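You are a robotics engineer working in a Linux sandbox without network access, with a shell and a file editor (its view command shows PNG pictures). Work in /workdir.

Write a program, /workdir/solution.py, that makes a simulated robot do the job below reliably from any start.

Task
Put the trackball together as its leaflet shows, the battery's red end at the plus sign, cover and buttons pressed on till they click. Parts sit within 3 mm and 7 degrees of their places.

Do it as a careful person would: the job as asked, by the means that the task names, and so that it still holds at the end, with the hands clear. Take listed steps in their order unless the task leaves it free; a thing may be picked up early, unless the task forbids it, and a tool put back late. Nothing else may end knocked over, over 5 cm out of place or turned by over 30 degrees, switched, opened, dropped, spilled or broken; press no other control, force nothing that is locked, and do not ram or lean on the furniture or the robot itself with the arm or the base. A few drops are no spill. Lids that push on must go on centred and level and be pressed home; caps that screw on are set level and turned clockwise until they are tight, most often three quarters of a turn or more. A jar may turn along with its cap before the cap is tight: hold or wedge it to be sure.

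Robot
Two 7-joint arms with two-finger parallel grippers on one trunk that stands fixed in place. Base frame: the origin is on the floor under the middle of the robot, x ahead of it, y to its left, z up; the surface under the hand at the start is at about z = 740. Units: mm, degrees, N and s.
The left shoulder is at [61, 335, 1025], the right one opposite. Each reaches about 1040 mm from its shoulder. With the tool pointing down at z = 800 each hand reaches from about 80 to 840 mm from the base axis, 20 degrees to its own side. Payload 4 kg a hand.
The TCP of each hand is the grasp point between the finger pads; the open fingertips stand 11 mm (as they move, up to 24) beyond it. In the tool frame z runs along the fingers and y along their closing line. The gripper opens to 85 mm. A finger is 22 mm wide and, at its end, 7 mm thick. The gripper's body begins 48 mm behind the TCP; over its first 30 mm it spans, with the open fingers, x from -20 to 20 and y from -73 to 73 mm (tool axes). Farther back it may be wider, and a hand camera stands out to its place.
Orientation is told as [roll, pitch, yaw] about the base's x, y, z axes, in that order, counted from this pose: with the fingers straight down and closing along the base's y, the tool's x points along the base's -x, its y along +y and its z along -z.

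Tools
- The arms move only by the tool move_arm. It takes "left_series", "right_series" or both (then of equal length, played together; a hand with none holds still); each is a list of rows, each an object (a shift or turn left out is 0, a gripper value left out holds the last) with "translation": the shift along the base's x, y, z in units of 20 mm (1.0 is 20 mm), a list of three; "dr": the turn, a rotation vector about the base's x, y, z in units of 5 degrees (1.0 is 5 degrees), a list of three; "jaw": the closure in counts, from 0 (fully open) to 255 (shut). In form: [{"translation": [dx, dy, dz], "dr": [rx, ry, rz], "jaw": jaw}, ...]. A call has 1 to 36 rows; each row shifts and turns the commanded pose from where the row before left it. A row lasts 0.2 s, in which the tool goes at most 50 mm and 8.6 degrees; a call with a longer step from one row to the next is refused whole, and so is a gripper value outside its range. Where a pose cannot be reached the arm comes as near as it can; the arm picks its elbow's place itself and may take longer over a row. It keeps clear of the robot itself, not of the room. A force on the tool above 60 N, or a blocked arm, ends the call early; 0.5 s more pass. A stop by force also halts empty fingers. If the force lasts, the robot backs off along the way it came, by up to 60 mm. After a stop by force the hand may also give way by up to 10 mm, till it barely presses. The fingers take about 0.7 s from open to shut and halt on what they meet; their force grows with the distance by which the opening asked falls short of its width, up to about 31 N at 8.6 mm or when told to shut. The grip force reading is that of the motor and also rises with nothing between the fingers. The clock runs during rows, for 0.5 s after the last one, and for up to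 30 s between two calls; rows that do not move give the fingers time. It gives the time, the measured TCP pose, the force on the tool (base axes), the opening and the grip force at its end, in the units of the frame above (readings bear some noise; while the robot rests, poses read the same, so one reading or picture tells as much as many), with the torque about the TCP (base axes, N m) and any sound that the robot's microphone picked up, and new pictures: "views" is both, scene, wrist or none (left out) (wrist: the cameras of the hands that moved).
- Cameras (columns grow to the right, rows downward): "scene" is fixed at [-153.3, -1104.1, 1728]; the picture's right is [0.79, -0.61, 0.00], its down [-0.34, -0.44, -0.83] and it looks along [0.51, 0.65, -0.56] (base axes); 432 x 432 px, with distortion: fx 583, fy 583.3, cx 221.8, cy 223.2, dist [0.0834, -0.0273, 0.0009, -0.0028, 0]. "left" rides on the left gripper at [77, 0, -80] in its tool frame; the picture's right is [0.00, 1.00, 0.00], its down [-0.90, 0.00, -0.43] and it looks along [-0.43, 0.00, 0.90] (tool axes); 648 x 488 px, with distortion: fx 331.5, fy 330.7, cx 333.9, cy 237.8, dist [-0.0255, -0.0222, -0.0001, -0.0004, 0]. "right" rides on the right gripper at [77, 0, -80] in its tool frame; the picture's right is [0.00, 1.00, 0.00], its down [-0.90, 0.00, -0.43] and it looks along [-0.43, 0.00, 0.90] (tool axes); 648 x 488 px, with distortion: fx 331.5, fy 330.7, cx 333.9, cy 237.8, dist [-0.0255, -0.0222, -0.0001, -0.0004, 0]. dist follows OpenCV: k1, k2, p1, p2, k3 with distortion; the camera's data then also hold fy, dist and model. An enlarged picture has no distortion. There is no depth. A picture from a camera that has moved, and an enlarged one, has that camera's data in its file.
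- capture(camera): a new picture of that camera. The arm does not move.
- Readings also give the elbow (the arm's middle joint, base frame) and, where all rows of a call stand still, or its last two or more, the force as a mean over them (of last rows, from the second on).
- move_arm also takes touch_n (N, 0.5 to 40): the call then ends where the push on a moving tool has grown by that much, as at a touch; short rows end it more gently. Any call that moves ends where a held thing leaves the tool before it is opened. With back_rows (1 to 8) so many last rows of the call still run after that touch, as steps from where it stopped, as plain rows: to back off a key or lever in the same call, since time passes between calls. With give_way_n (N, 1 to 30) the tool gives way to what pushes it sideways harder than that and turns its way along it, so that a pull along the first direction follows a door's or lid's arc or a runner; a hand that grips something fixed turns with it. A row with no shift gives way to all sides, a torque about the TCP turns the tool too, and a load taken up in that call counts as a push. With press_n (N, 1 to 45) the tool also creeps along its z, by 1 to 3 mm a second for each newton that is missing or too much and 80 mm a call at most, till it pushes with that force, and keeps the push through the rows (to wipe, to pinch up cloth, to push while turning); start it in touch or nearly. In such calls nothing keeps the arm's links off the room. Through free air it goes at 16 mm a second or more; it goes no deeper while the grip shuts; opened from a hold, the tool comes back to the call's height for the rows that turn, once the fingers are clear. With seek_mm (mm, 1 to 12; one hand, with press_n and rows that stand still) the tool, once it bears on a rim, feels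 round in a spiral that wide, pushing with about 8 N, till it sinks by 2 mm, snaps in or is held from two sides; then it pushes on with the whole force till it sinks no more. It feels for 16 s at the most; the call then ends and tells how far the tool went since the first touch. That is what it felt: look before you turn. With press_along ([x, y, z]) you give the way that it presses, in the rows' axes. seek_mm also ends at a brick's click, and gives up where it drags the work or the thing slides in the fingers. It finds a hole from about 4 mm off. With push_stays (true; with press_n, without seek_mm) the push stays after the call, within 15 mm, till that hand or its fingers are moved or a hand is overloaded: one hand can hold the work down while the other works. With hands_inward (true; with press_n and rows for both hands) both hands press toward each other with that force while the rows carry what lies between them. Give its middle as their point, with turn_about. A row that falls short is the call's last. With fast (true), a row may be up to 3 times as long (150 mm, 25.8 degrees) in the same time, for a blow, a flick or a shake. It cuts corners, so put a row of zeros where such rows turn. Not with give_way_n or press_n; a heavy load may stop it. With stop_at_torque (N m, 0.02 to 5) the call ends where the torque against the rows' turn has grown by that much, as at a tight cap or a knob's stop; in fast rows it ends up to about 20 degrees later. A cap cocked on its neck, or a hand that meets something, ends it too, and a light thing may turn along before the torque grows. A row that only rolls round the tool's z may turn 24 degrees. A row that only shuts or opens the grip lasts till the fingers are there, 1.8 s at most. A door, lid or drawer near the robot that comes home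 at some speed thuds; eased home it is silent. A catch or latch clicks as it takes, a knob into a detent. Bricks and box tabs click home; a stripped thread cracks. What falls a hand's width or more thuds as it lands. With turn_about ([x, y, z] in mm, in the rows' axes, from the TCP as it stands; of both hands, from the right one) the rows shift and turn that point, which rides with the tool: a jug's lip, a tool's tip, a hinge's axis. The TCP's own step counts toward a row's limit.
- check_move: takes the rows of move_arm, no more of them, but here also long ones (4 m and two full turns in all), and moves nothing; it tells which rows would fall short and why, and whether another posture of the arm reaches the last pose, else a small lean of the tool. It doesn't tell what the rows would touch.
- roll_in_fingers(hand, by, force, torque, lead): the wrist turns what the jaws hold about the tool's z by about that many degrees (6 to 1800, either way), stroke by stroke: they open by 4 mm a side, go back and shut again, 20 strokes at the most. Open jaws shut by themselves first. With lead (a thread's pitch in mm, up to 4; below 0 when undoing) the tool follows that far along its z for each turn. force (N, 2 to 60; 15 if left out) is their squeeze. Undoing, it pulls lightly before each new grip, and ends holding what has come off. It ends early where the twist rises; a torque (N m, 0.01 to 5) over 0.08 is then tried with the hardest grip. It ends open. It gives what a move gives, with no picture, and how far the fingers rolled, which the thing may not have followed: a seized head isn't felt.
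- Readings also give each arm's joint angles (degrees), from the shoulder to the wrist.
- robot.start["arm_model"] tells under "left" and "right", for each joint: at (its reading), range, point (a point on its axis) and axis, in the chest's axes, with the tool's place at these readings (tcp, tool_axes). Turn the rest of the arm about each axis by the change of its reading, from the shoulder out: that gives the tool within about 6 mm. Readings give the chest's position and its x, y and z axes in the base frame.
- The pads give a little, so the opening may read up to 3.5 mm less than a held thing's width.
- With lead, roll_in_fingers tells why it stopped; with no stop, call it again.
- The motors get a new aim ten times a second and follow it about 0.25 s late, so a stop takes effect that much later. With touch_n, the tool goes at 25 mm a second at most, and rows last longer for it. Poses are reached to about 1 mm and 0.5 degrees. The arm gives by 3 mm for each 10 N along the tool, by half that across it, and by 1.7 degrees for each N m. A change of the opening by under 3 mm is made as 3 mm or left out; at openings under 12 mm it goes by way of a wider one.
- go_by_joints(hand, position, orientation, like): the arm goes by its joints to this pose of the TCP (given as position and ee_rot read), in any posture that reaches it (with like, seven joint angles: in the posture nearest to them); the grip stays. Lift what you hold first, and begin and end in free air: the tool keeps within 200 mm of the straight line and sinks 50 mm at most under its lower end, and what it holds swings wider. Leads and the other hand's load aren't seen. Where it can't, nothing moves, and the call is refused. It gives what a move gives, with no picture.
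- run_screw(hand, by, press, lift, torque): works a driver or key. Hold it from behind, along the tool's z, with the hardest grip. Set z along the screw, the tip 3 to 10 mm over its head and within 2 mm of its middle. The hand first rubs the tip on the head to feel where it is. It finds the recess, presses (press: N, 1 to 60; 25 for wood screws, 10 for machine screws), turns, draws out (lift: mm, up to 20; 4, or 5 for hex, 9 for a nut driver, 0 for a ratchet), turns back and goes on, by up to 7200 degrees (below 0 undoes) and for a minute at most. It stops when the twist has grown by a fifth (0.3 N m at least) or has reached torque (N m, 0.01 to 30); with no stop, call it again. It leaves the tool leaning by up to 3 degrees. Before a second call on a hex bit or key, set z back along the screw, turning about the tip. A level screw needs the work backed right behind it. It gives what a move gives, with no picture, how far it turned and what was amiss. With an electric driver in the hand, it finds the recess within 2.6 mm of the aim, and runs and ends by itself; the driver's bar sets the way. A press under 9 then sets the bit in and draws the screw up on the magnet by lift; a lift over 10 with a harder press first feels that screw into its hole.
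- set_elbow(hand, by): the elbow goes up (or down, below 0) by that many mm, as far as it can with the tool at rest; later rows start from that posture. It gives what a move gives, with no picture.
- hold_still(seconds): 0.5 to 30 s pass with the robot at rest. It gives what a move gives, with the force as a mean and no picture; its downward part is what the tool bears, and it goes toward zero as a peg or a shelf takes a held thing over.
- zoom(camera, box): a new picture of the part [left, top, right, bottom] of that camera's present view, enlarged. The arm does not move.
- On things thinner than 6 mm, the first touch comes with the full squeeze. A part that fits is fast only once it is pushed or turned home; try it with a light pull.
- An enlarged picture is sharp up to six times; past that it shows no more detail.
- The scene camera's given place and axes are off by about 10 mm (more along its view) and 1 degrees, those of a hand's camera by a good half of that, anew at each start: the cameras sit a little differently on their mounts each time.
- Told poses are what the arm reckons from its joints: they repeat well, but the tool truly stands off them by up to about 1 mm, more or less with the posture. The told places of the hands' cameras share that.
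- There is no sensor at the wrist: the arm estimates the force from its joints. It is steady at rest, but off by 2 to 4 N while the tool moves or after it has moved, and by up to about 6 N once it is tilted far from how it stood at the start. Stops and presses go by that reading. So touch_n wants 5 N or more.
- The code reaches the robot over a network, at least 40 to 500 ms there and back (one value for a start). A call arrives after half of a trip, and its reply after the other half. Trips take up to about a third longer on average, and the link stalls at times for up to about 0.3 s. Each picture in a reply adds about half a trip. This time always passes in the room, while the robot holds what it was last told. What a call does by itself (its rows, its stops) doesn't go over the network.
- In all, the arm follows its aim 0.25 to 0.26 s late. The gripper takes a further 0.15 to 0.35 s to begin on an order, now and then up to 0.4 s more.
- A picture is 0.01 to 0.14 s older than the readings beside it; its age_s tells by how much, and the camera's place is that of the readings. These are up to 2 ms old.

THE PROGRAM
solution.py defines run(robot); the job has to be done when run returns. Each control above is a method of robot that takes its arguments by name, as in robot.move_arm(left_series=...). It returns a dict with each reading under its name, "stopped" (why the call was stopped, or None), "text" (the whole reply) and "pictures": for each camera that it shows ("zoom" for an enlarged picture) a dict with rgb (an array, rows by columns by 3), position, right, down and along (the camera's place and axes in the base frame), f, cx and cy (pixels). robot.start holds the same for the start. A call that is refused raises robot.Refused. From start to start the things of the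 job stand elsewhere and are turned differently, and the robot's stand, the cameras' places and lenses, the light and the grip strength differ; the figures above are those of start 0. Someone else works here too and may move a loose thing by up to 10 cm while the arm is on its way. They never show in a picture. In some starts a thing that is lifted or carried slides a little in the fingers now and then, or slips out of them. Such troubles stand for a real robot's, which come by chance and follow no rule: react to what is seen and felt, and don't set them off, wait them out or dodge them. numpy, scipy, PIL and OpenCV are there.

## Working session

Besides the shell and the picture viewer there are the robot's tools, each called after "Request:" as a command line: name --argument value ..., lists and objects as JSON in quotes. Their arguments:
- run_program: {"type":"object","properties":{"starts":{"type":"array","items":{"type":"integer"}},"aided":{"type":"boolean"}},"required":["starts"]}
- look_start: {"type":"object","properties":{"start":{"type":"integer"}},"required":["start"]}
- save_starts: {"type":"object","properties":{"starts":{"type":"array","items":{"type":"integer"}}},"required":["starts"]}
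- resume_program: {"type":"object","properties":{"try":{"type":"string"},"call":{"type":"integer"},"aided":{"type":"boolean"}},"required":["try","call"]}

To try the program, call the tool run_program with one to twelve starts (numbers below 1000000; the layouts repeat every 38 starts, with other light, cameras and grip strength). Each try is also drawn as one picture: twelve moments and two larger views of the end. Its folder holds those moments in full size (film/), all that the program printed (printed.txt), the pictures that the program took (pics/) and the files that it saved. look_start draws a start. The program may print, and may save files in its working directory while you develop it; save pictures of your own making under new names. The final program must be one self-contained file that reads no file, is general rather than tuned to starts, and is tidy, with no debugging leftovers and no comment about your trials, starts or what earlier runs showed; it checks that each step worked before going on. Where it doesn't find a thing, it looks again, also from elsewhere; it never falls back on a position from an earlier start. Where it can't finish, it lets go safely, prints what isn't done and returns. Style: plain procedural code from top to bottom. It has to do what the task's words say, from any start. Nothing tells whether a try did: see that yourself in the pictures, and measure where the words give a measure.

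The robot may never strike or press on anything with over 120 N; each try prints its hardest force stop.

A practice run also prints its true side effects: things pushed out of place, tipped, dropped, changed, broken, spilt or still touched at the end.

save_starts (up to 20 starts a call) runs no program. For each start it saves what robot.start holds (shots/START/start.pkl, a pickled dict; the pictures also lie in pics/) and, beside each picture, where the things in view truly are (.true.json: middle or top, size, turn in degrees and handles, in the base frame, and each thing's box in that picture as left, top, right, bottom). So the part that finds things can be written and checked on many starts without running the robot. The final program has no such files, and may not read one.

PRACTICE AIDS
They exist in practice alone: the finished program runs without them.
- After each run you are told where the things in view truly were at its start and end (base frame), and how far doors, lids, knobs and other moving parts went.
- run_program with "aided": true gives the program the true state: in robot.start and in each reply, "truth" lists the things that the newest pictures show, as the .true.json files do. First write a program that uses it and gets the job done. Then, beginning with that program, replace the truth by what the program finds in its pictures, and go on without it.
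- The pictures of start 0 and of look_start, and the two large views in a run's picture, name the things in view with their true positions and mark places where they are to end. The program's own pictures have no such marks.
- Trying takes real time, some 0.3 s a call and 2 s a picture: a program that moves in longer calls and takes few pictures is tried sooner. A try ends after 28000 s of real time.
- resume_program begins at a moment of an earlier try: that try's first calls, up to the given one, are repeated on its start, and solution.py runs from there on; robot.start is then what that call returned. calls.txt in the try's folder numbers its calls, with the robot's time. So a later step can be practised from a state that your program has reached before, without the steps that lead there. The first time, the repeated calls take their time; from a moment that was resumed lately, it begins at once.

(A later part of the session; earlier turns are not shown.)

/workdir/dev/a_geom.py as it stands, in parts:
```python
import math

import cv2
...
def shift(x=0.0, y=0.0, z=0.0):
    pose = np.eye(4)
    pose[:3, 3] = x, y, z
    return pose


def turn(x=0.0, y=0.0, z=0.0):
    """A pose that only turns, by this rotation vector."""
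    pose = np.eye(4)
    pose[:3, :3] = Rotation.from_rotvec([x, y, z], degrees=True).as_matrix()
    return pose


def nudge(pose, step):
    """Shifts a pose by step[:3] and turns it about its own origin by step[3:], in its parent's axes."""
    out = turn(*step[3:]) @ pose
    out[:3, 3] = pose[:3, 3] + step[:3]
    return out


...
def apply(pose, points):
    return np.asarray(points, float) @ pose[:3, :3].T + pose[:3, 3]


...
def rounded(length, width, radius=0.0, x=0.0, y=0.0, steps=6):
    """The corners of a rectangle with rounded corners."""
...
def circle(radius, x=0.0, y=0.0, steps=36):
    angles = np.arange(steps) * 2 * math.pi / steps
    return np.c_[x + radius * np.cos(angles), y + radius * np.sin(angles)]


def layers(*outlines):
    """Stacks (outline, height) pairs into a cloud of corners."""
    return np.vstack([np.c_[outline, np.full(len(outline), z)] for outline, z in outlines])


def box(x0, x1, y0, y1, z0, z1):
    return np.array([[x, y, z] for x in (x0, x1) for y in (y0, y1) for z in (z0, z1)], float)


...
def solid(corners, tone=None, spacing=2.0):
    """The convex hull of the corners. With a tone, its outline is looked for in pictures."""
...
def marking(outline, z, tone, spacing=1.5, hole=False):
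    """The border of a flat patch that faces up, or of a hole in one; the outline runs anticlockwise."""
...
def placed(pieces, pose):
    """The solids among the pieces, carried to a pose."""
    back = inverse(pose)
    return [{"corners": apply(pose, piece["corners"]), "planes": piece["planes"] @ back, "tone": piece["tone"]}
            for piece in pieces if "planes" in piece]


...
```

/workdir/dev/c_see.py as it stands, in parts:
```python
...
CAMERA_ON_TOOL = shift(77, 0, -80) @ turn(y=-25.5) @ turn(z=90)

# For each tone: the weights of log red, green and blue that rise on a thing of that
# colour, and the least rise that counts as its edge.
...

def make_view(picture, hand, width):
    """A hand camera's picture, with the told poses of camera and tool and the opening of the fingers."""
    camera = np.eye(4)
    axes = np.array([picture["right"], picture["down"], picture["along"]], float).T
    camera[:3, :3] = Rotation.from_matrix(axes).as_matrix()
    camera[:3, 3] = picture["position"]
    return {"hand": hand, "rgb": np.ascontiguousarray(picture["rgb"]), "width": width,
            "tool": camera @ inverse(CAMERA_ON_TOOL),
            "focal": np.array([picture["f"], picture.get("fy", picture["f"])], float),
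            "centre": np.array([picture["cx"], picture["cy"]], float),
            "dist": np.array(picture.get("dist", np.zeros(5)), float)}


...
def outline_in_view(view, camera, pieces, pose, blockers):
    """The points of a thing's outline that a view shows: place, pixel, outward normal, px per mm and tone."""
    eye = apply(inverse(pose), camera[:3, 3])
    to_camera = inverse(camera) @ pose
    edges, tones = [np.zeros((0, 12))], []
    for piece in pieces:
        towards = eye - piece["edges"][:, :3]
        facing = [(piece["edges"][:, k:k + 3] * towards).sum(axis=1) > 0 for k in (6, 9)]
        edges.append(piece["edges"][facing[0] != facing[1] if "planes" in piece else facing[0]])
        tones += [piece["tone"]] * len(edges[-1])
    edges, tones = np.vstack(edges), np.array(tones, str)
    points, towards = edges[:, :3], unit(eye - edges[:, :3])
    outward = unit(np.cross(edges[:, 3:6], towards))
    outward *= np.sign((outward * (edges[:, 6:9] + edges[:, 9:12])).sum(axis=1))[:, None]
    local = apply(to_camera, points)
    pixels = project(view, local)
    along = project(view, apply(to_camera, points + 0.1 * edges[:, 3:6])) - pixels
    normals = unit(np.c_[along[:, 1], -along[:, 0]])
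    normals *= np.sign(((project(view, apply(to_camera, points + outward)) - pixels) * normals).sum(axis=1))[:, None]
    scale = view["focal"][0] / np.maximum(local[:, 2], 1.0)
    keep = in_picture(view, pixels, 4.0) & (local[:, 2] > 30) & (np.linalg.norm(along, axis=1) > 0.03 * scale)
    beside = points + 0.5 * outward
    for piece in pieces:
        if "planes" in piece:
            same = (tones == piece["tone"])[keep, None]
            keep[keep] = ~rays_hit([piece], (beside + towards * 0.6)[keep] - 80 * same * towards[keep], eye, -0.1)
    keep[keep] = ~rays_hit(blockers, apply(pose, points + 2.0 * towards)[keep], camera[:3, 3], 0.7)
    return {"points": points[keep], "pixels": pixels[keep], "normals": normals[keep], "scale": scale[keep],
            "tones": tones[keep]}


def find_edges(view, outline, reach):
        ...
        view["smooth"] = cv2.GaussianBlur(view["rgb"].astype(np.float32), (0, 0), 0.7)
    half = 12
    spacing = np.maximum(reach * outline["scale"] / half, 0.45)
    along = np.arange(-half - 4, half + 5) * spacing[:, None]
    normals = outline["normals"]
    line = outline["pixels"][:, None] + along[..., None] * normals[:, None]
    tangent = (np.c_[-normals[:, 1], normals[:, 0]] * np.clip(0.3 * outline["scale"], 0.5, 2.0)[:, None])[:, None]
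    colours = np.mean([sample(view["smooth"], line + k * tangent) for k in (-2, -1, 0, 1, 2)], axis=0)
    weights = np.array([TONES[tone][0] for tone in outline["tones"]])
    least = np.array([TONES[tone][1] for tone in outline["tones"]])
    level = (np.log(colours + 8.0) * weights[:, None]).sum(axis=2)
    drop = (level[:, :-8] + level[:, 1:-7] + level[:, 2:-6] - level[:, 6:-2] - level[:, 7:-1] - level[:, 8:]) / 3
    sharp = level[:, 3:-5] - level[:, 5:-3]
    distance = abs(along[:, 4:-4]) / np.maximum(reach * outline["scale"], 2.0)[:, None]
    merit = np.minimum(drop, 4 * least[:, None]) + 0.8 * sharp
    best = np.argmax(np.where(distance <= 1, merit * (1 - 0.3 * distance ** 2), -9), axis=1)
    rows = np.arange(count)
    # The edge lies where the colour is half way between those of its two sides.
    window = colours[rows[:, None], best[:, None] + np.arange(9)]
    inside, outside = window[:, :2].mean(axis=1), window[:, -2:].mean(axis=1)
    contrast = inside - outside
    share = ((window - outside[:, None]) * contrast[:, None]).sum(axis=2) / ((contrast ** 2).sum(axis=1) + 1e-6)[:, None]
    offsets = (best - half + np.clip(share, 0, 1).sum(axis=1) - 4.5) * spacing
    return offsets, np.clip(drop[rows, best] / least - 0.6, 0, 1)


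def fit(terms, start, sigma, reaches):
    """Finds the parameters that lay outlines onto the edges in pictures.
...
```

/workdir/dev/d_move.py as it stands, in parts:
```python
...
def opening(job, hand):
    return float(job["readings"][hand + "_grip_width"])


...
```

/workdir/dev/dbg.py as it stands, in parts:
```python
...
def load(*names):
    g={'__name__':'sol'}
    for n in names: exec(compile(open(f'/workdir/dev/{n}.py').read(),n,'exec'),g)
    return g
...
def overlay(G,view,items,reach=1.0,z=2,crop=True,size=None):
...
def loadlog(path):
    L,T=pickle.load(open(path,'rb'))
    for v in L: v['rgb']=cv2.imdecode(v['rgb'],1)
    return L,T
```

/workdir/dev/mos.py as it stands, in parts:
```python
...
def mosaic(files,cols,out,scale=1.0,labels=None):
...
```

View /workdir/start0/pics/000_left.png

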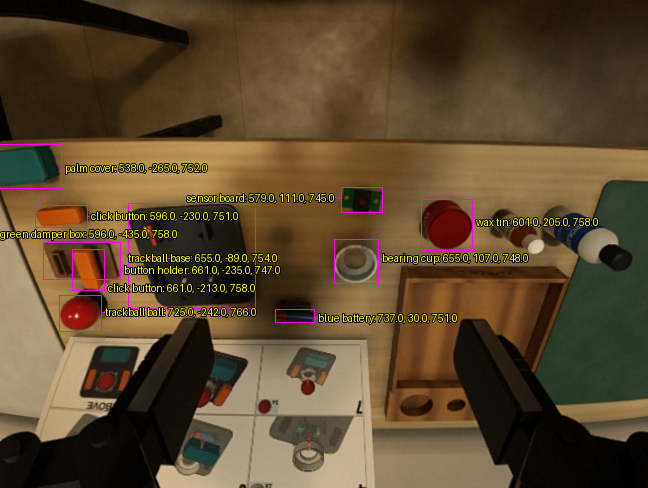

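```bash
cd /workdir && cat dev/mos.py dev/tab.py && python3 dev/tab.py | head -120; python3 - <<'E'
import sys;sys.path.insert(0,'dev')
from dbg import *
L,T=loadlog('runs/010_start5/log.pkl')
for t in T: print(t)
mosaic([v['rgb'][...,::-1] for v in L if v['tag']=='survey'],3,'/tmp/m.png')
E
```

```text
import sys,cv2,numpy as np
def mosaic(files,cols,out,scale=1.0,labels=None):
    ims=[cv2.imread(f) if isinstance(f,str) else f for f in files]
    ims=[cv2.resize(i,None,fx=scale,fy=scale,interpolation=cv2.INTER_AREA if scale<1 else cv2.INTER_CUBIC) for i in ims]
    h=max(i.shape[0] for i in ims);w=max(i.shape[1] for i in ims)
    rows=(len(ims)+cols-1)//cols
    M=np.zeros((rows*h,cols*w,3),np.uint8)
    for k,i in enumerate(ims):
        if i.ndim==2: i=cv2.cvtColor(i,cv2.COLOR_GRAY2BGR)
        i=i.copy()
        if labels: cv2.putText(i,str(labels[k]),(4,16),0,0.55,(255,255,0),1,cv2.LINE_AA)
        M[k//cols*h:k//cols*h+i.shape[0],k%cols*w:k%cols*w+i.shape[1]]=i
    cv2.imwrite(out,M)
if __name__=='__main__':
    mosaic(sys.argv[4:],int(sys.argv[2]),sys.argv[1],float(sys.argv[3]),[f[-22:] for f in sys.argv[4:]])
import json,pickle,glob,sys
ab={'bearing cup':'cup','blue battery':'bat','button holder':'hold','click button':'btn','palm cover':'cov','sensor board':'sen','trackball ball':'ball','trackball base':'base','ball stand':'stand','card cradle':'crad','trackball leaflet':'leaf'}
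for s in range(10,40):
    th={}
    for c in ['scene','left','right']:
        try: t=json.load(open(f'shots/{s}/pics/000_{c}.true.json'))['things']
        except Exception as e: continue
        for o in t: th[(o['name'],tuple(o['centre']))]=o
    out=[]
    for k in sorted(th):
        o=th[k]
        if o['name'] not in ab:
            if not any(w in o['name'] for w in ['box','bottle','tin']): out.append('??'+o['name'])
            continue
        out.append('%s %d,%d,%d y%d%s'%(ab[o['name']],*o['centre'],o['yaw'],(' t%d'%o['tilt']) if o['tilt'] else ''))
    print(s,'|'.join(out))
10 cup 517,216,748 y-17|bat 632,205,747 y119|crad 691,200,744 y-90|btn 567,-49,750 y39 t90|btn 601,-143,750 y20 t90|cov 514,-162,752 y-125|sen 508,123,745 y138|ball 689,-53,766 y-73|base 630,95,754 y-92
11 cup 612,168,748 y12|bat 716,216,747 y-69|hold 647,-132,747 y-87|btn 646,-110,758 y-87|btn 649,-154,758 y-87|cov 560,-114,752 y-121|sen 560,54,745 y135|ball 727,-139,766 y-92|base 679,17,754 y-95
12 stand 635,-177,744 y-110|cup 466,164,748 y-99|bat 629,161,747 y90|hold 556,-191,747 y-96|btn 544,-232,757 y174|btn 558,-169,758 y-96|cov 470,-219,752 y-99|sen 535,138,745 y-136|ball 635,-177,766 y-110|base 543,-33,754 y127
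13 cup 576,139,748 y-86|bat 683,178,747 y168|crad 741,200,744 y-90|btn 580,-3,751 y168|btn 643,-73,757 y76|cov 577,-147,752 y-139|sen 599,266,745 y42|ball 728,-108,766 y-96|base 703,41,754 y2
14 cup 575,128,748 y-85|bat 700,137,751 y-68|hold 656,-114,747 y-84|btn 653,-92,758 y-84|btn 658,-136,758 y-84|cov 569,-138,752 y-70|sen 683,202,745 y-5|ball 765,-49,762 y99 t137|base 666,14,754 y-87
15 cup 571,284,748 y116|bat 705,276,747 y28|hold 636,-94,747 y-98|crad 741,200,744 y-90|btn 633,-116,758 y-98|btn 728,-31,751 y78|cov 578,-3,752 y180|sen 637,233,745 y-103|ball 734,-162,762 y38|base 593,115,754 y-169
16 stand 685,-116,744 y-85|cup 554,143,748 y-81|bat 652,127,747 y-24|hold 611,-135,747 y-90|btn 611,-157,758 y-90|btn 611,-113,758 y-90|cov 530,-195,752 y-59|sen 574,214,745 y137|ball 685,-116,766 y-85|base 608,0,754 y-90
17 cup 540,177,748 y80|bat 618,108,747 y150|btn 529,-105,751 y115|btn 578,-210,751 y170|cov 520,-208,752 y-98|sen 514,-4,745 y15|ball 689,-134,766 y-87|base 635,-3,754 y-91
18 stand 631,-85,744 y-90|cup 505,268,748 y166|bat 624,263,747 y69|hold 548,-97,747 y-86|btn 527,-136,757 y19|btn 546,-75,758 y-86|cov 473,-133,752 y87|sen 570,219,745 y-87|ball 638,-153,762 y40|base 546,61,754 y-65
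19 cup 459,-168,748 y104|bat 550,159,747 y-42|hold 547,-162,747 y-90|crad 641,100,744 y-90|btn 547,-140,758 y-90|btn 570,-257,751 y-61|cov 479,-255,752 y6|sen 440,-34,745 y4|ball 648,-94,762 y176 t105|base 560,-18,754 y-99
20 stand 681,-135,744 y-90|cup 528,192,748 y91|bat 671,161,751 y-119|hold 611,-135,747 y-90|crad 671,161,744 y-119|btn 549,-146,751 y2|btn 678,-104,751 y90|cov 512,-61,752 y-79|sen 518,60,745 y13|ball 684,-191,762 y68|base 637,15,754 y-91
21 stand 681,-235,744 y-90|cup 588,8,748 y-17|bat 674,42,751 y-106|hold 611,-235,747 y-90|btn 611,-257,758 y-90|btn 611,-213,758 y-90|cov 520,-291,752 y-55|sen 525,72,745 y-9|ball 683,-291,762 y-144|base 632,-109,754 y-87
22 cup 595,302,748 y-170|bat 689,307,747 y-16|hold 605,-31,747 y-87|crad 691,250,744 y-90|btn 601,36,750 y97 t90|btn 606,-53,758 y-87|cov 524,-27,752 y56|sen 521,72,745 y-97|ball 692,8,762 y-87|base 647,140,754 y-91
23 stand 631,-185,744 y-90|cup 469,182,748 y10|bat 551,158,747 y57|hold 561,-185,747 y-90|crad 641,100,744 y-90|btn 561,-207,758 y-90|btn 561,-163,758 y-90|cov 494,-164,752 y-96|sen 435,-155,745 y-74|ball 636,-136,762 y-45|base 566,-14,754 y-1
24 cup 662,73,748 y-97|bat 738,125,747 y172|hold 619,-233,747 y-93|crad 741,50,744 y-90|btn 620,-191,757 y-47|btn 629,-310,751 y-9|cov 549,-296,752 y77|sen 572,123,745 y118|ball 736,-292,762 y-3|base 628,-59,754 y82
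25 cup 538,168,748 y-141|bat 724,213,751 y-91|hold 651,-73,747 y-100|btn 639,-161,751 y-2|btn 655,-51,758 y-100|cov 549,-46,752 y73|sen 669,266,745 y-64|ball 731,-39,762 y6|base 692,77,754 y-97
26 cup 540,275,748 y143|bat 690,203,751 y-93|hold 661,-65,747 y-91|crad 690,203,744 y-93|btn 661,-43,758 y-91|btn 675,-134,751 y104|cov 574,-102,752 y-111|sen 627,226,745 y8|ball 708,-7,762 y-33 t146|base 679,73,754 y-82
27 cup 467,137,748 y122|bat 634,263,751 y-89|hold 557,-36,747 y-80|crad 634,263,744 y-89|btn 553,-14,758 y-80|btn 561,-57,758 y-80|cov 468,-56,752 y41|sen 516,334,745 y-143|ball 634,-50,766 y-97|base 599,138,754 y-89
28 stand 649,-89,744 y-96|cup 454,93,748 y65|bat 535,278,747 y-69|hold 561,-85,747 y-90|btn 467,-7,751 y-88|btn 574,-149,751 y90|cov 478,-126,752 y138|sen 520,185,745 y-16|ball 649,-89,766 y-96|base 581,60,754 y-90
29 stand 631,-185,744 y-90|cup 575,171,748 y87|bat 561,108,747 y-23|hold 561,-185,747 y-90|crad 641,100,744 y-90|btn 561,-207,758 y-90|btn 561,-163,758 y-90|cov 480,-249,752 y-139|sen 493,-161,745 y-97|ball 632,-75,762 y-68|base 512,-6,754 y175
30 stand 631,-135,744 y-90|cup 566,207,748 y-19|bat 646,220,747 y-120|hold 559,-127,747 y-93|crad 641,150,744 y-90|btn 558,-149,758 y-93|btn 560,-105,758 y-93|cov 474,-137,752 y-47|sen 463,167,745 y145|ball 639,-183,762 y-158|base 541,16,754 y11
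31 stand 624,-37,744 y-90|cup 506,292,748 y-111|bat 631,291,751 y-99|hold 524,-13,747 y-92|crad 631,291,744 y-99|btn 524,-35,758 y-92|btn 525,9,758 y-92|cov 543,-108,752 y175|sen 643,186,745 y62|ball 624,-37,766 y-90|base 523,126,754 y74
32 cup 617,89,748 y180|bat 755,173,747 y67|hold 670,-172,747 y-98|btn 673,-150,758 y-98|btn 683,-256,751 y-21|cov 579,-205,752 y-53|sen 555,1,745 y119|ball 744,-212,766 y-91|base 671,-45,754 y-88
33 stand 733,-83,744 y-82|cup 678,161,748 y-95|bat 663,227,747 y-26|hold 663,-119,747 y-89|btn 561,-114,751 y-146|btn 662,-97,758 y-89|cov 577,-10,752 y107|sen 556,88,745 y71|ball 733,-83,766 y-82|base 701,48,754 y-90
34 stand 631,-185,744 y-90|cup 558,163,748 y-55|bat 597,72,751 y-84|hold 561,-185,747 y-90|btn 474,-87,751 y133|btn 598,-163,751 y-21|cov 475,-195,752 y93|sen 487,116,745 y-113|ball 640,-237,762 y-61|base 587,-37,754 y-91
35 cup 477,-1,748 y-169|bat 619,313,747 y-17|crad 641,250,744 y-90|btn 553,-12,757 y2|btn 555,-76,758 y-89|cov 447,-100,752 y-8|sen 525,309,745 y15|ball 630,-24,766 y-95|base 578,122,754 y-92
36 cup 561,68,748 y-51|bat 614,202,747 y-35|hold 648,-104,747 y-85|btn 563,-107,751 y6|btn 645,-82,758 y-85|cov 560,-24,752 y46|sen 553,179,745 y-70|ball 729,-49,766 y-89|base 698,90,754 y-90
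37 cup 621,261,748 y99|bat 711,262,747 y164|btn 661,-63,758 y-90|btn 662,-151,751 y64|cov 576,-78,752 y-12|sen 556,282,745 y-98|ball 733,-105,766 y-85|base 653,67,754 y144
38 cup 655,107,748 y-82|bat 737,30,751 y-95|hold 661,-235,747 y-90|crad 737,30,744 y-95|btn 596,-230,751 y5|btn 661,-213,758 y-90|cov 538,-265,752 y-86|sen 579,111,745 y-96|ball 725,-242,766 y-92|base 655,-89,754 y-86
39 cup 555,136,748 y15|bat 632,75,751 y-111|hold 555,-188,747 y-92|crad 632,75,744 y-111|btn 554,-210,758 y-92|btn 555,-166,758 y-92|cov 467,-200,752 y-19|sen 636,159,745 y-83|ball 630,-231,762 y-30|base 535,-55,754 y-83|leaf 782,-40,873 y-90
{'name': 'trackball base', 'centre': [545.0, 132.0, 754.0], 'size': [128.0, 136.0, 29.0], 'yaw': -98.0, 'tilt': 0, 'foot_top_z': [740.0, 769.0]}
{'name': 'sensor board', 'centre': [585.0, 314.0, 745.0], 'size': [44.0, 24.0, 10.0], 'yaw': 131.0, 'tilt': 0, 'foot_top_z': [740.0, 750.0]}
{'name': 'blue battery', 'centre': [521.0, 269.0, 747.0], 'size': [50.0, 14.0, 14.0], 'yaw': -142.0, 'tilt': 0, 'foot_top_z': [740.0, 754.0]}
{'name': 'bearing cup', 'centre': [517.0, 334.0, 748.0], 'size': [52.0, 52.0, 16.0], 'yaw': 175.0, 'tilt': 0, 'foot_top_z': [740.0, 756.0]}
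{'name': 'trackball ball', 'centre': [641.0, -52.0, 766.0], 'size': [44.0, 44.0, 44.0], 'yaw': -73.0, 'tilt': 0, 'foot_top_z': [744.0, 788.0]}
{'name': 'palm cover', 'centre': [483.0, -14.0, 752.0], 'size': [78.0, 38.0, 24.0], 'yaw': -83.0, 'tilt': 0, 'foot_top_z': [740.0, 764.0]}
{'name': 'click button', 'centre': [569.0, 19.0, 758.0], 'size': [20.0, 52.0, 22.0], 'yaw': -92.0, 'tilt': 0, 'foot_top_z': [747.0, 769.0]}
{'name': 'click button', 'centre': [560.0, -45.0, 757.0], 'size': [20.0, 52.0, 22.0], 'yaw': -114.0, 'tilt': 0, 'foot_top_z': [746.0, 768.0]}
{'name': 'wax tin', 'centre': [501.0, 405.0, 758.0], 'size': [48.0, 48.0, 36.0], 'yaw': -90.0, 'tilt': 0, 'foot_top_z': [740.0, 776.0]}
{'name': 'oil bottle', 'centre': [501.0, 478.0, 778.0], 'size': [26.0, 26.0, 76.0], 'yaw': -90.0, 'tilt': 0, 'foot_top_z': [740.0, 816.0]}
{'name': 'card cradle', 'centre': [641.0, 250.0, 744.0], 'size': [40.0, 32.0, 8.0], 'yaw': -90.0, 'tilt': 0, 'foot_top_z': [740.0, 748.0]}
{'name': 'polish bottle', 'centre': [501.0, 545.0, 793.0], 'size': [36.0, 36.0, 106.0], 'yaw': -90.0, 'tilt': 0, 'foot_top_z': [740.0, 846.0]}
{'name': 'green damper box', 'centre': [496.0, -235.0, 758.0], 'size': [55.0, 45.0, 36.0], 'yaw': -93.0, 'tilt': 0, 'foot_top_z': [740.0, 776.0]}
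{'name': 'red spring box', 'centre': [401.0, -235.0, 758.0], 'size': [55.0, 45.0, 36.0], 'yaw': -85.0, 'tilt': 0, 'foot_top_z': [740.0, 776.0]}
{'name': 'button holder', 'centre': [569.0, -3.0, 747.0], 'size': [85.0, 50.0, 15.0], 'yaw': -92.0, 'tilt': 0, 'foot_top_z': [740.0, 755.0]}
{'name': 'care box', 'centre': [701.0, 465.0, 755.0], 'size': [200.0, 270.0, 30.0], 'yaw': -90.0, 'tilt': 0, 'foot_top_z': [740.0, 770.0]}
{'name': 'brown carton left wall', 'centre': [376.0, -525.0, 748.0], 'moves': 'turns', 'axis': [-1.0, 0.0, 0.0], 'pivot': [376.0, -605.0, 749.0], 'now': 2.0, 'shut_open': [90.0, 0.0]}
{'name': 'brown carton left top flap', 'centre': [461.0, -525.0, 748.0], 'handles': [[493.0, -525.0, 748.0]], 'moves': 'turns', 'axis': [0.0, 1.0, -0.03], 'pivot': [420.0, -525.0, 748.0], 'now': 0.0, 'shut_open': [90.0, 0.0]}
{'name': 'purple cable box', 'centre': [391.0, -345.0, 758.0], 'size': [90.0, 45.0, 36.0], 'yaw': -96.0, 'tilt': 0, 'foot_top_z': [740.0, 776.0]}
{'name': 'brown carton left bottom flap', 'centre': [291.0, -525.0, 748.0], 'handles': [[259.0, -550.0, 749.0]], 'moves': 'turns', 'axis': [0.0, -1.0, 0.03], 'pivot': [332.0, -525.0, 748.0], 'now': 0.0, 'shut_open': [90.0, 0.0]}
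{'name': 'brown carton', 'centre': [376.0, -560.0, 742.0], 'size': [230.0, 96.0, 4.0], 'yaw': -90.0, 'tilt': 0, 'foot_top_z': [740.0, 743.0]}
{'name': 'trackball leaflet', 'centre': [785.0, 95.0, 873.0], 'size': [420.0, 193.0, 265.0], 'yaw': -90.0, 'tilt': 0, 'foot_top_z': [740.0, 1005.0]}
{'name': 'ball stand', 'centre': [641.0, -52.0, 744.0], 'size': [40.0, 40.0, 8.0], 'yaw': -73.0, 'tilt': 0, 'foot_top_z': [740.0, 748.0]}
{'name': 'orange stabiliser box', 'centre': [486.0, -345.0, 758.0], 'size': [90.0, 45.0, 36.0], 'yaw': -87.0, 'tilt': 0, 'foot_top_z': [740.0, 776.0]}
```

View /tmp/m.png

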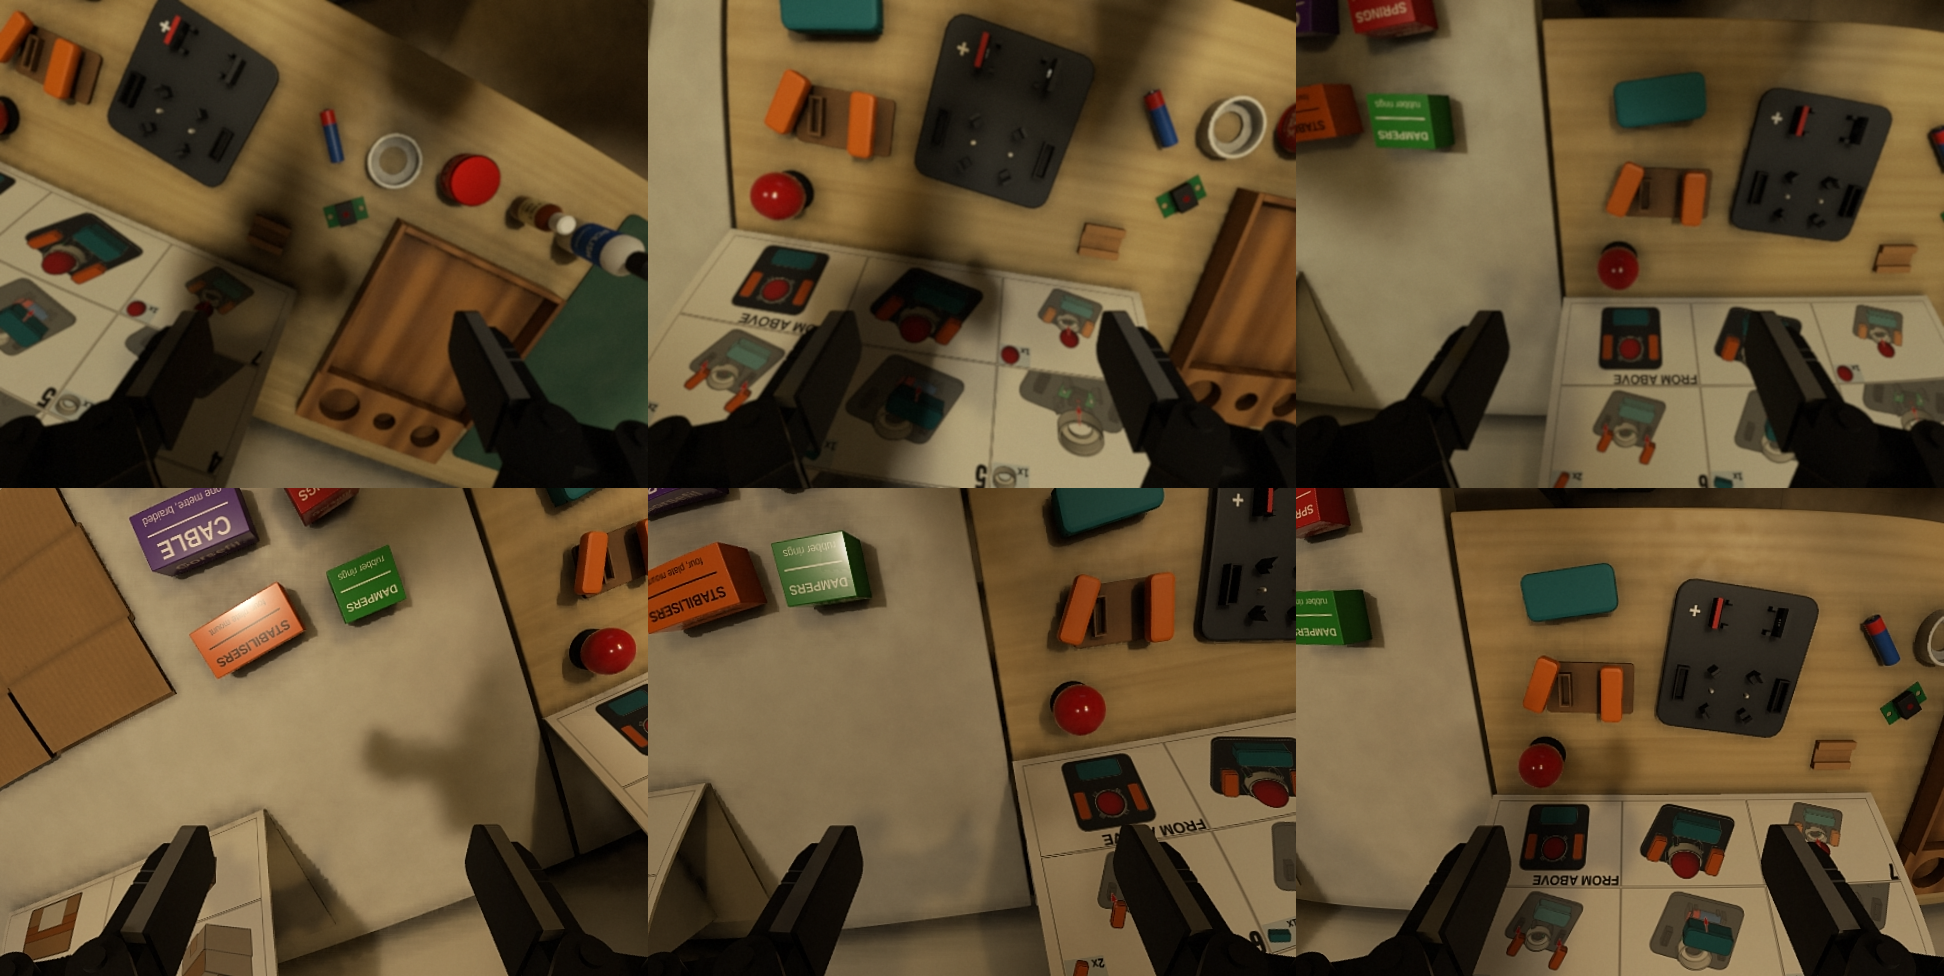

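```bash
cd /workdir && cat > dev/b_shapes.py <<'E'
# ---------------------------------------------------------------------------
# The trackball's parts and the gripper. A part's frame lies in the middle of
# its underside, x along its length; that of battery and ball lies in their centre.
# ---------------------------------------------------------------------------

TABLE = 740.0
BAY, WELL = -43.0, 26.15  # where the battery bay and the ball's well lie along the base's y


def base_shape():
    a, b = 4.65, 1.12
    cross = np.array([[a, -b], [a, b], [b, b], [b, a], [-b, a], [-b, b], [-a, b], [-a, -b], [-b, -b], [-b, -a], [b, -a], [b, -b]])
    plate = rounded(128, 136, 15)
    pieces = [solid(layers((plate, 1.2), (plate, 7), (rounded(126, 134, 14), 8)), "dark", 4.0),
              marking(cross + [46.4, -42.4], 8, "light", 1.3), marking(rounded(4.5, 24.9, 0, 30.5, BAY), 25, "red", 2.5)]
    for side in (1, -1):
        pin, point = circle(2, 17.05 * side, WELL, 10), circle(0.75, 17.05 * side, WELL, 10)
        pieces += [solid(layers((pin, 8), (pin, 13.6), (point, 15.8)), "light", 2.5),
                   solid(box(26 * side, 33 * side, BAY - 12.5, BAY + 12.5, 8, 24.9)),
                   solid(box(42.5 * side, 53.5 * side, 6.3, 38.3, 8, 18))]
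        pieces += [solid(box(18 * side, 22 * side, BAY + 8 * k, BAY + 12 * k, 8, 15)) for k in (1, -1)]
    for angle in (45, 135, 225, 315):
        pieces += [solid(apply(shift(y=WELL) @ turn(z=angle), box(inner, 31, -4, 4, 8, top)))
                   for inner, top in ((20, 19), (26.5, 29))]
    return pieces


def sensor_shape():
    return [solid(box(-22, 22, -12, 12, 0.3, 1.8), "green"), solid(box(-9, 9, -12, 12, 1.8, 10), "dark"),
            marking(circle(3, steps=12), 10, "red"),
            *[marking(circle(2.75, x, 0, 12), 1.8, "green", hole=True) for x in (17, -17)]]


def battery_shape():
    return [solid(layers((circle(7, steps=32), start), (circle(7, steps=32), end))[:, [2, 0, 1]], tone)
            for start, end, tone in ((-25, 11, "blue"), (11, 23.3, "red"))]


def cup_shape():
    return [solid(layers((circle(26, steps=48), 0.7), (circle(26, steps=48), 16)), "white", 4.0)]


def cover_shape():
    rim = rounded(78, 38, 8)
    return [solid(layers((rim, 19), (rim, 22), (rounded(74, 34, 6), 24)), "green", 2.5),
            solid(box(-36.5, 36.5, -16.75, 16.75, 0, 19), "green", 2.5)]


def button_shape():
    rim, face = rounded(52, 20, 5), rounded(49, 17, 3.5)
    return [solid(layers((face, 9), (rim, 10.5), (rim, 20.5), (face, 22)), "orange"),
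            solid(box(-13, 13, -2.25, 2.25, 0, 9), "dark")]


def ball_shape():
    k = np.arange(400) + 0.5
    height, around = 1 - 2 * k / len(k), k * math.pi * (3 - math.sqrt(5))
    across = np.sqrt(1 - height ** 2)
    return [solid(22.1 * np.c_[across * np.cos(around), across * np.sin(around), height], "red", 6.0)]


def leaflet_shape():
    """The leaflet and its prop, with room to spare at the sides; its frame lies in the middle of its foot."""
    return [solid(np.vstack([box(0, 193, -240, 240, -1, 0), box(153, 160, -240, 240, 264, 265)]))]


SHAPES = {"base": base_shape(), "sensor": sensor_shape(), "battery": battery_shape(), "cup": cup_shape(),
          "cover": cover_shape(), "button": button_shape(), "ball": ball_shape(), "leaflet": leaflet_shape()}


def fingertip(width):
    """How far the fingertips stand beyond the TCP at this opening."""
    return math.sqrt(57.5 ** 2 - (width / 2 - 5.7) ** 2) - 33


def pad(width, side, tip, thickness, tone):
    outline = rounded(21.6, 75, 4.5, 0, tip - 37.5, 3)
    outline[:, 1] = np.maximum(outline[:, 1], tip - 37.5)
    return solid(layers((outline, width / 2 + 0.1), (outline, width / 2 + thickness))[:, [0, 2, 1]] * [1, side, 1], tone)


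@functools.lru_cache(maxsize=None)
def visible_pads(width):
    """The finger pads as the camera sees them, and the links that hide their rear ends."""
    tip = fingertip(width)
    links = [solid(box(-8, 8, width / 2 + 7, width / 2 + 14, tip - 60, tip - 8) * [1, side, 1]) for side in (1, -1)]
    return [pad(width, side, tip - 1, 6.8, "dark") for side in (1, -1)], links + [solid(box(-20, 20, -70, 70, -90, tip - 38))]


@functools.lru_cache(maxsize=None)
def finger_shape(width):
    """Pads, their links and the palm, in the tool's frame."""
    tip, inner = fingertip(width), width / 2
    pieces = []
    for side in (1, -1):
        knuckle = box(-14, 14, inner + 2, inner + 32, tip - 48, tip - 38)
        pieces += [pad(width, side, tip, 7.5, "dark"),
                   solid(np.vstack([box(-7.5, 7.5, inner + 6, inner + 13.5, tip - 20, tip - 6.5), knuckle]) * [1, side, 1], "dark", 3.0),
                   solid(np.vstack([knuckle, box(-20, 20, 0, 75, -78, -48)]) * [1, side, 1], "dark", 6.0)]
    return pieces


WRIST_SHAPE = [solid(corners, "dark", 10.0) for corners in (
    box(-54, 40, -45, 45, -130, -78), box(66, 100, -22, 22, -125, -81), box(-47, 84, -47, 47, -330, -125))]


E
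python3 - <<'E'
import re
p='/workdir/dev/a_geom.py';s=open(p).read()
s=s.replace("import math\n","import functools\nimport math\n",1)
open(p,'w').write(s)
p='/workdir/dev/c_see.py';s=open(p).read()
old=s[s.index("# For each tone"):s.index("def make_view")]
new='''# For each tone: two ways to weigh log red, green and blue, of which one falls by about 1 or more
# on the way out of a thing of that colour.
TONES = {"dark": [[-2.4, -2.4, 0.8]] * 2, "light": [[1.2, 1.2, 1.6]] * 2, "white": [[-8, 0, 10], [0, 0, 2]],
         "red": [[4, -4, 0]] * 2, "orange": [[5, -2.5, -2.5], [5, -5, 0]], "green": [[-6.7, 6.7, 0]] * 2,
         "blue": [[-3.3, 0, 3.3]] * 2}


'''
s=s.replace(old,new)
old=s[s.index('    weights = np.array([TONES[tone][0]'):s.index("    best = np.argmax(np.where(distance")]
new='''    level = np.einsum("nkc,nwc->nkw", np.log(colours + 8.0), np.array([TONES[tone] for tone in outline["tones"]]))
    drop = (level[:, :-8] + level[:, 1:-7] + level[:, 2:-6] - level[:, 6:-2] - level[:, 7:-1] - level[:, 8:]) / 3
    merit = (np.minimum(drop, 4) + 0.8 * (level[:, 3:-5] - level[:, 5:-3])).max(axis=2)
    distance = abs(along[:, 4:-4]) / np.maximum(reach * outline["scale"], 2.0)[:, None]
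'''
s=s.replace(old,new)
s=s.replace("np.clip(drop[rows, best] / least - 0.6, 0, 1)","np.clip(drop[rows, best].max(axis=1) - 0.6, 0, 1)")
s=s.replace('''    edges, tones = [np.zeros((0, 12))], []
    for piece in pieces:
''','''    edges, tones = [np.zeros((0, 12))], []
    for piece in pieces:
''')
s=s.replace('''        tones += [piece["tone"]] * len(edges[-1])
    edges, tones = np.vstack(edges), np.array(tones, str)
''','''        tones += [piece["tone"]] * len(edges[-1])
        on_solid += ["planes" in piece] * len(edges[-1])
    edges, tones, on_solid = np.vstack(edges), np.array(tones, str), np.array(on_solid, bool)
''').replace("edges, tones = [np.zeros((0, 12))], []","edges, tones, on_solid = [np.zeros((0, 12))], [], []")
s=s.replace('''same = (tones == piece["tone"])[keep, None]''','''same = (on_solid & (tones == piece["tone"]))[keep, None]''')
open(p,'w').write(s)
E
cat > dev/t1.py <<'E'
from dbg import *
import time
G=load('a_geom','b_shapes','c_see');globals().update({k:v for k,v in G.items() if k[0]!='_'})
LOGS=sorted(glob.glob('/workdir/runs/009*/log.pkl')+glob.glob('/workdir/runs/010*/log.pkl'))
def pad_term(view):
    pads,links=visible_pads(round(view['width'],1))
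    return (view,pads,lambda p:(view['tool']@nudge(CAMERA_ON_TOOL,p[:6]),view['tool']),placed(links,view['tool']))
if __name__=='__main__':
  for f in LOGS:
    L,T=loadlog(f);names=[t['name'] for t in T]
    print(f[14:-8],[n for n in set(names) if names.count(n)>(2 if n=='click button' else 1)])
    b=[t for t in T if t['name']=='trackball base'][0];B=shift(*b['centre'][:2],740)@turn(z=b['yaw'])
    for h in('left','right'):
        V=[v for v in L if v['hand']==h];t0=time.time()
        S=[v for v in V if v['tag']=='survey']
        m,c,n=fit([pad_term(v) for v in S],np.zeros(6),[5,5,5,.3,.3,.3],[12,8,5]) 
        m,c,n=fit([pad_term(v) for v in S],m,[3,3,3,.6,.6,.6],[3,2,1]) 
        def bt(v): return (v,SHAPES['base'],lambda p:(v['tool']@nudge(CAMERA_ON_TOOL,p[:6]),nudge(B,[p[6],p[7],0,0,0,p[8]])),placed(finger_shape(85),v['tool']))
        out=[]
        for W in (S,[v for v in V if v['tag']!='start']):
            p,c2,n2=fit([pad_term(v) for v in W]+[bt(v) for v in W],np.r_[m,0,0,0],[3,3,3,1,1,1,5,5,3],[6,4,2,1,1]);out.append(p)
        print('  ',h[0],m,(n[:,1].sum()/n[:,0].sum()).round(2),'|',out[0],'|',p,(n2[len(W):,1].sum()/n2[len(W):,0].sum()).round(2),round(time.time()-t0,1))
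E
cd dev && python3 t1.py
```

```text
009_start0 []
   l [ 3.43 -0.23  1.67  0.07  0.06 -0.28] 0.7 | [ 3.5  -1.34  1.9  -0.26 -0.03 -0.61 -0.9   0.35  0.11] | [ 3.47 -1.94  1.63 -0.44  0.13 -0.82 -1.4   1.72  0.41] 0.95 0.3
   r [-2.03  9.23 -8.12  0.16  0.03 -0.24] 0.59 | [-2.11  9.55 -5.59  0.05 -0.65 -0.29  2.67  1.18  0.36] | [-1.53  9.45 -6.2   0.09 -0.31 -0.23  0.37  1.1   0.28] 0.91 0.3
009_start13 []
   l [ 1.57  3.91 -1.6   0.05  0.03 -0.23] 0.59 | [ 0.73  3.73  1.29 -0.17 -0.61 -0.73  2.5   0.69 -0.2 ] | [ 2.22  1.58 -0.21 -0.49 -0.14 -0.87 -1.29  0.18 -0.15] 0.93 0.3
   r [ 4.03 -5.75 -9.65  0.11  0.05 -0.08] 0.65 | [ 4.83 -4.59 -9.16  0.39 -0.36  0.33  3.74 -3.44 -0.48] | [ 4.4  -5.82 -9.3   0.14  0.03 -0.09  1.3  -0.93 -0.47] 0.82 0.2
010_start10 []
   l [-6.17 -4.02  0.33  0.19  0.05 -0.12] 0.52 | [-3.98 -5.49 -3.1   0.37  0.1  -0.1   3.52 -0.54  0.25] | [-4.13 -6.09 -3.49  0.19  0.38 -0.2   2.08 -0.02  0.3 ] 0.9 0.3
   r [ 0.14 -4.12 -5.76 -0.27  0.03  0.43] 0.72 | [ 0.87 -3.27 -5.14 -0.1  -0.42  0.79  1.7  -3.84 -0.1 ] | [ 0.04 -4.73 -4.85 -0.7  -0.01  0.48 -0.15 -0.85  0.15] 0.86 0.2
010_start17 []
   l [ 7.02 -3.22 -6.97  0.01  0.04  0.15] 0.52 | [ 11.11  -6.52 -10.39  -0.39  -0.48  -0.16   2.06  -1.86   0.09] | [ 11.15  -7.48 -11.62  -0.63  -0.1   -0.26  -0.04  -1.37   0.25] 0.94 0.3
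   r [-2.72 -0.45 -3.94 -0.16 -0.02  0.27] 0.67 | [-5.76  1.04  0.17 -0.11  0.53  0.06 -3.36  3.02  0.55] | [-5.53 -2.97  3.54 -0.41 -0.21  0.3  -0.28  0.44  0.24] 0.9 0.3
010_start19 []
   l [ 3.27  0.06 -6.68  0.1   0.04 -0.13] 0.61 | [ 3.77 -0.28 -6.91  0.04 -0.14 -0.21 -0.61 -1.94 -0.68] | [ 3.48 -1.03 -7.16 -0.25  0.08 -0.41 -1.44 -0.59 -0.36] 0.93 0.3
   r [ 0.6   3.39  0.4   0.31  0.09 -0.55] 0.62 | [-0.12  3.64  0.19  0.49  0.47 -0.6   0.77 -0.04 -0.58] | [ 0.49  3.41  0.96  0.26  0.71 -0.73 -1.07  1.44 -0.48] 0.89 0.3
010_start2 []
   l [-0.82  6.1  -7.69  0.09  0.04 -0.25] 0.63 | [-0.88  5.64 -7.1   0.09 -0.06 -0.54  1.   -0.68  0.11] | [-1.38  4.74 -7.91 -0.24  0.49 -0.71 -1.47  0.55  0.26] 0.96 0.3
   r [-3.05  1.36 -0.86 -0.07 -0.02  0.15] 0.7 | [-3.81  2.5   0.81  0.17 -0.23  0.21 -0.83  0.99  0.24] | [-1.63  2.34  3.04  0.16 -0.74  0.29 -0.64  0.98  0.09] 0.9 0.3
010_start22 []
   l [-2.28 -0.65 -2.1   0.16  0.05 -0.25] 0.57 | [-1.7  -0.91 -1.76  0.13 -0.29 -0.37  4.01 -1.24 -0.34] | [-2.43 -1.46 -2.2  -0.12  0.18 -0.52  1.65 -0.31 -0.24] 0.87 0.3
   r [  1.83  -0.75 -10.22   0.02  -0.    -0.17] 0.53 | [ 2.97 -0.33 -8.88  0.21 -0.83 -0.1   4.34 -2.2  -0.38] | [  4.51   2.54 -12.94   0.49  -0.08   0.2    0.78  -1.37  -0.69] 0.86 0.2
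010_start23 []
   l [-7.02 -1.83  1.66 -0.06 -0.   -0.02] 0.67 | [-6.49 -2.46  2.16 -0.22 -0.4  -0.27  1.04 -2.52  0.25] | [-7.2  -3.08  1.7  -0.51  0.15 -0.34 -1.16 -1.53  0.32] 0.93 0.3
   r [ 0.1   0.21  0.73  0.24  0.06 -0.36] 0.62 | [ 0.59  1.28  1.72  0.57 -0.46 -0.04  2.42 -1.6   0.14] | [ 1.01  1.19  2.75  0.4  -0.09 -0.15 -0.06 -0.15  0.16] 0.86 0.3
010_start25 []
   l [-0.32 -1.6  -6.98 -0.07  0.02  0.02] 0.53 | [-0.54 -2.48 -6.98 -0.31  0.11 -0.27  3.45  0.48 -0.25] | [-0.99 -2.96 -7.69 -0.49  0.49 -0.36  1.24  1.09 -0.24] 0.89 0.3
   r [ 4.89  0.1  -0.14  0.28  0.06 -0.31] 0.67 | [ 4.4   1.88 -0.43  0.95  0.37  0.06  2.34 -2.86 -0.4 ] | [ 3.54  1.6   1.21  0.61  0.45 -0.11  2.14 -1.11 -0.39] 0.9 0.2
010_start29 []
   l [-3.33 -3.64  7.92  0.26  0.02 -0.3 ] 0.64 | [-2.4  -3.7   8.87  0.29 -0.73 -0.37  0.15 -1.62  0.13] | [-2.86 -4.54  8.87  0.01 -0.37 -0.62 -0.78 -0.72  0.3 ] 0.92 0.3
   r [  0.62   0.53 -16.19  -0.    -0.06  -0.01] 0.65 | [  0.66  -1.32 -15.97  -0.63  -0.12  -0.41  -0.12   2.07   0.43] | [  1.17   0.38 -13.25  -0.11  -0.14  -0.08  -0.79   0.98   0.21] 0.93 0.3
010_start5 []
   l [ 2.57  1.25 -1.13  0.04  0.06 -0.03] 0.66 | [ 2.7   3.27 -1.5   0.77  0.1   0.41  0.56 -0.57  0.01] | [ 2.53  3.13 -1.49  0.65  0.2   0.38  0.14 -0.05  0.13] 0.89 0.3
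   r [ 5.21 -1.93  8.47 -0.12  0.1   0.15] 0.68 | [ 5.54 -0.15  8.92  0.61 -0.14  0.54  2.81  0.36 -0.09] | [ 3.54  1.17  9.11  0.26  0.82  1.27  0.48  2.05 -0.84] 0.89 0.3
010_start6 []
   l [-0.47  1.62 -5.43 -0.06 -0.    0.12] 0.64 | [ 0.26  1.78 -4.73  0.04 -0.49  0.1   1.49  0.9  -0.12] | [ 0.05  1.56 -4.69 -0.09 -0.25  0.04  0.32  1.25 -0.14] 0.91 0.3
   r [-2.31  3.18 11.7   0.1   0.02 -0.02] 0.59 | [-3.17  3.6  11.93  0.85  0.65 -0.31 -7.09 -1.67  0.24] | [-6.18  1.6  16.73 -0.02  0.2   0.6  -0.3  -0.85 -0.98] 0.83 0.2
010_start7 []
   l [ -1.97   4.82 -11.77  -0.04  -0.04  -0.13] 0.72 | [  0.07   3.67 -10.25  -0.45  -1.27  -0.36   2.07  -2.    -0.04] | [ -0.47   2.77 -11.15  -0.8   -0.78  -0.51  -0.24  -0.5    0.17] 0.93 0.3
   r [ 1.51 -5.14 -8.07 -0.14  0.06  0.39] 0.65 | [ 0.52 -2.55 -5.71  0.32 -0.23  0.9   1.66  0.99  0.1 ] | [ 2.11 -3.   -5.74  0.4  -0.1   0.95 -0.74 -0.    0.08] 0.9 0.3
010_start9 []
   l [ 0.6   4.52 -0.63 -0.01  0.03 -0.18] 0.62 | [ 1.22  3.45 -0.09 -0.34 -0.39 -0.5   1.36 -1.17 -0.01] | [ 1.01  2.97 -0.29 -0.48 -0.15 -0.64  0.29 -0.42  0.1 ] 0.93 0.3
   r [  5.15  -3.64 -10.95  -0.25   0.03   0.36] 0.66 | [  5.68  -2.   -10.     0.29  -0.45   0.72   1.34  -2.98  -0.33] | [ 6.03 -3.08 -9.28 -0.16 -0.18  0.44 -0.76 -0.74 -0.08] 0.86 0.3
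```

```bash
cd /workdir/dev && cat > t2.py <<'E'
from t1 import *
out=[]
for s,h,m in [('17','right',[-5.53,-2.97,3.54,-0.41,-0.21,0.3]),('22','right',[4.51,2.54,-12.94,0.49,-0.08,0.2]),('6','right',[-6.18,1.6,16.73,-0.02,0.2,0.6]),('17','left',[11.15,-7.48,-11.62,-0.63,-0.1,-0.26]),('29','right',[1.17,0.38,-13.25,-0.11,-0.14,-0.08]),('5','left',[2.53,3.13,-1.49,0.65,0.2,0.38])]:
    L,T=loadlog(f'/workdir/runs/010_start{s}/log.pkl')
    v=[v for v in L if v['hand']==h and v['tag']=='base'][1]
    t=pad_term(v);c,p=t[2](np.array(m))
    out.append(overlay(G,v,[(c,t[1],p,t[3])],size=900))
mosaic(out,2,'/tmp/m.png')
E
python3 t2.py
```

```text
(no output)
```

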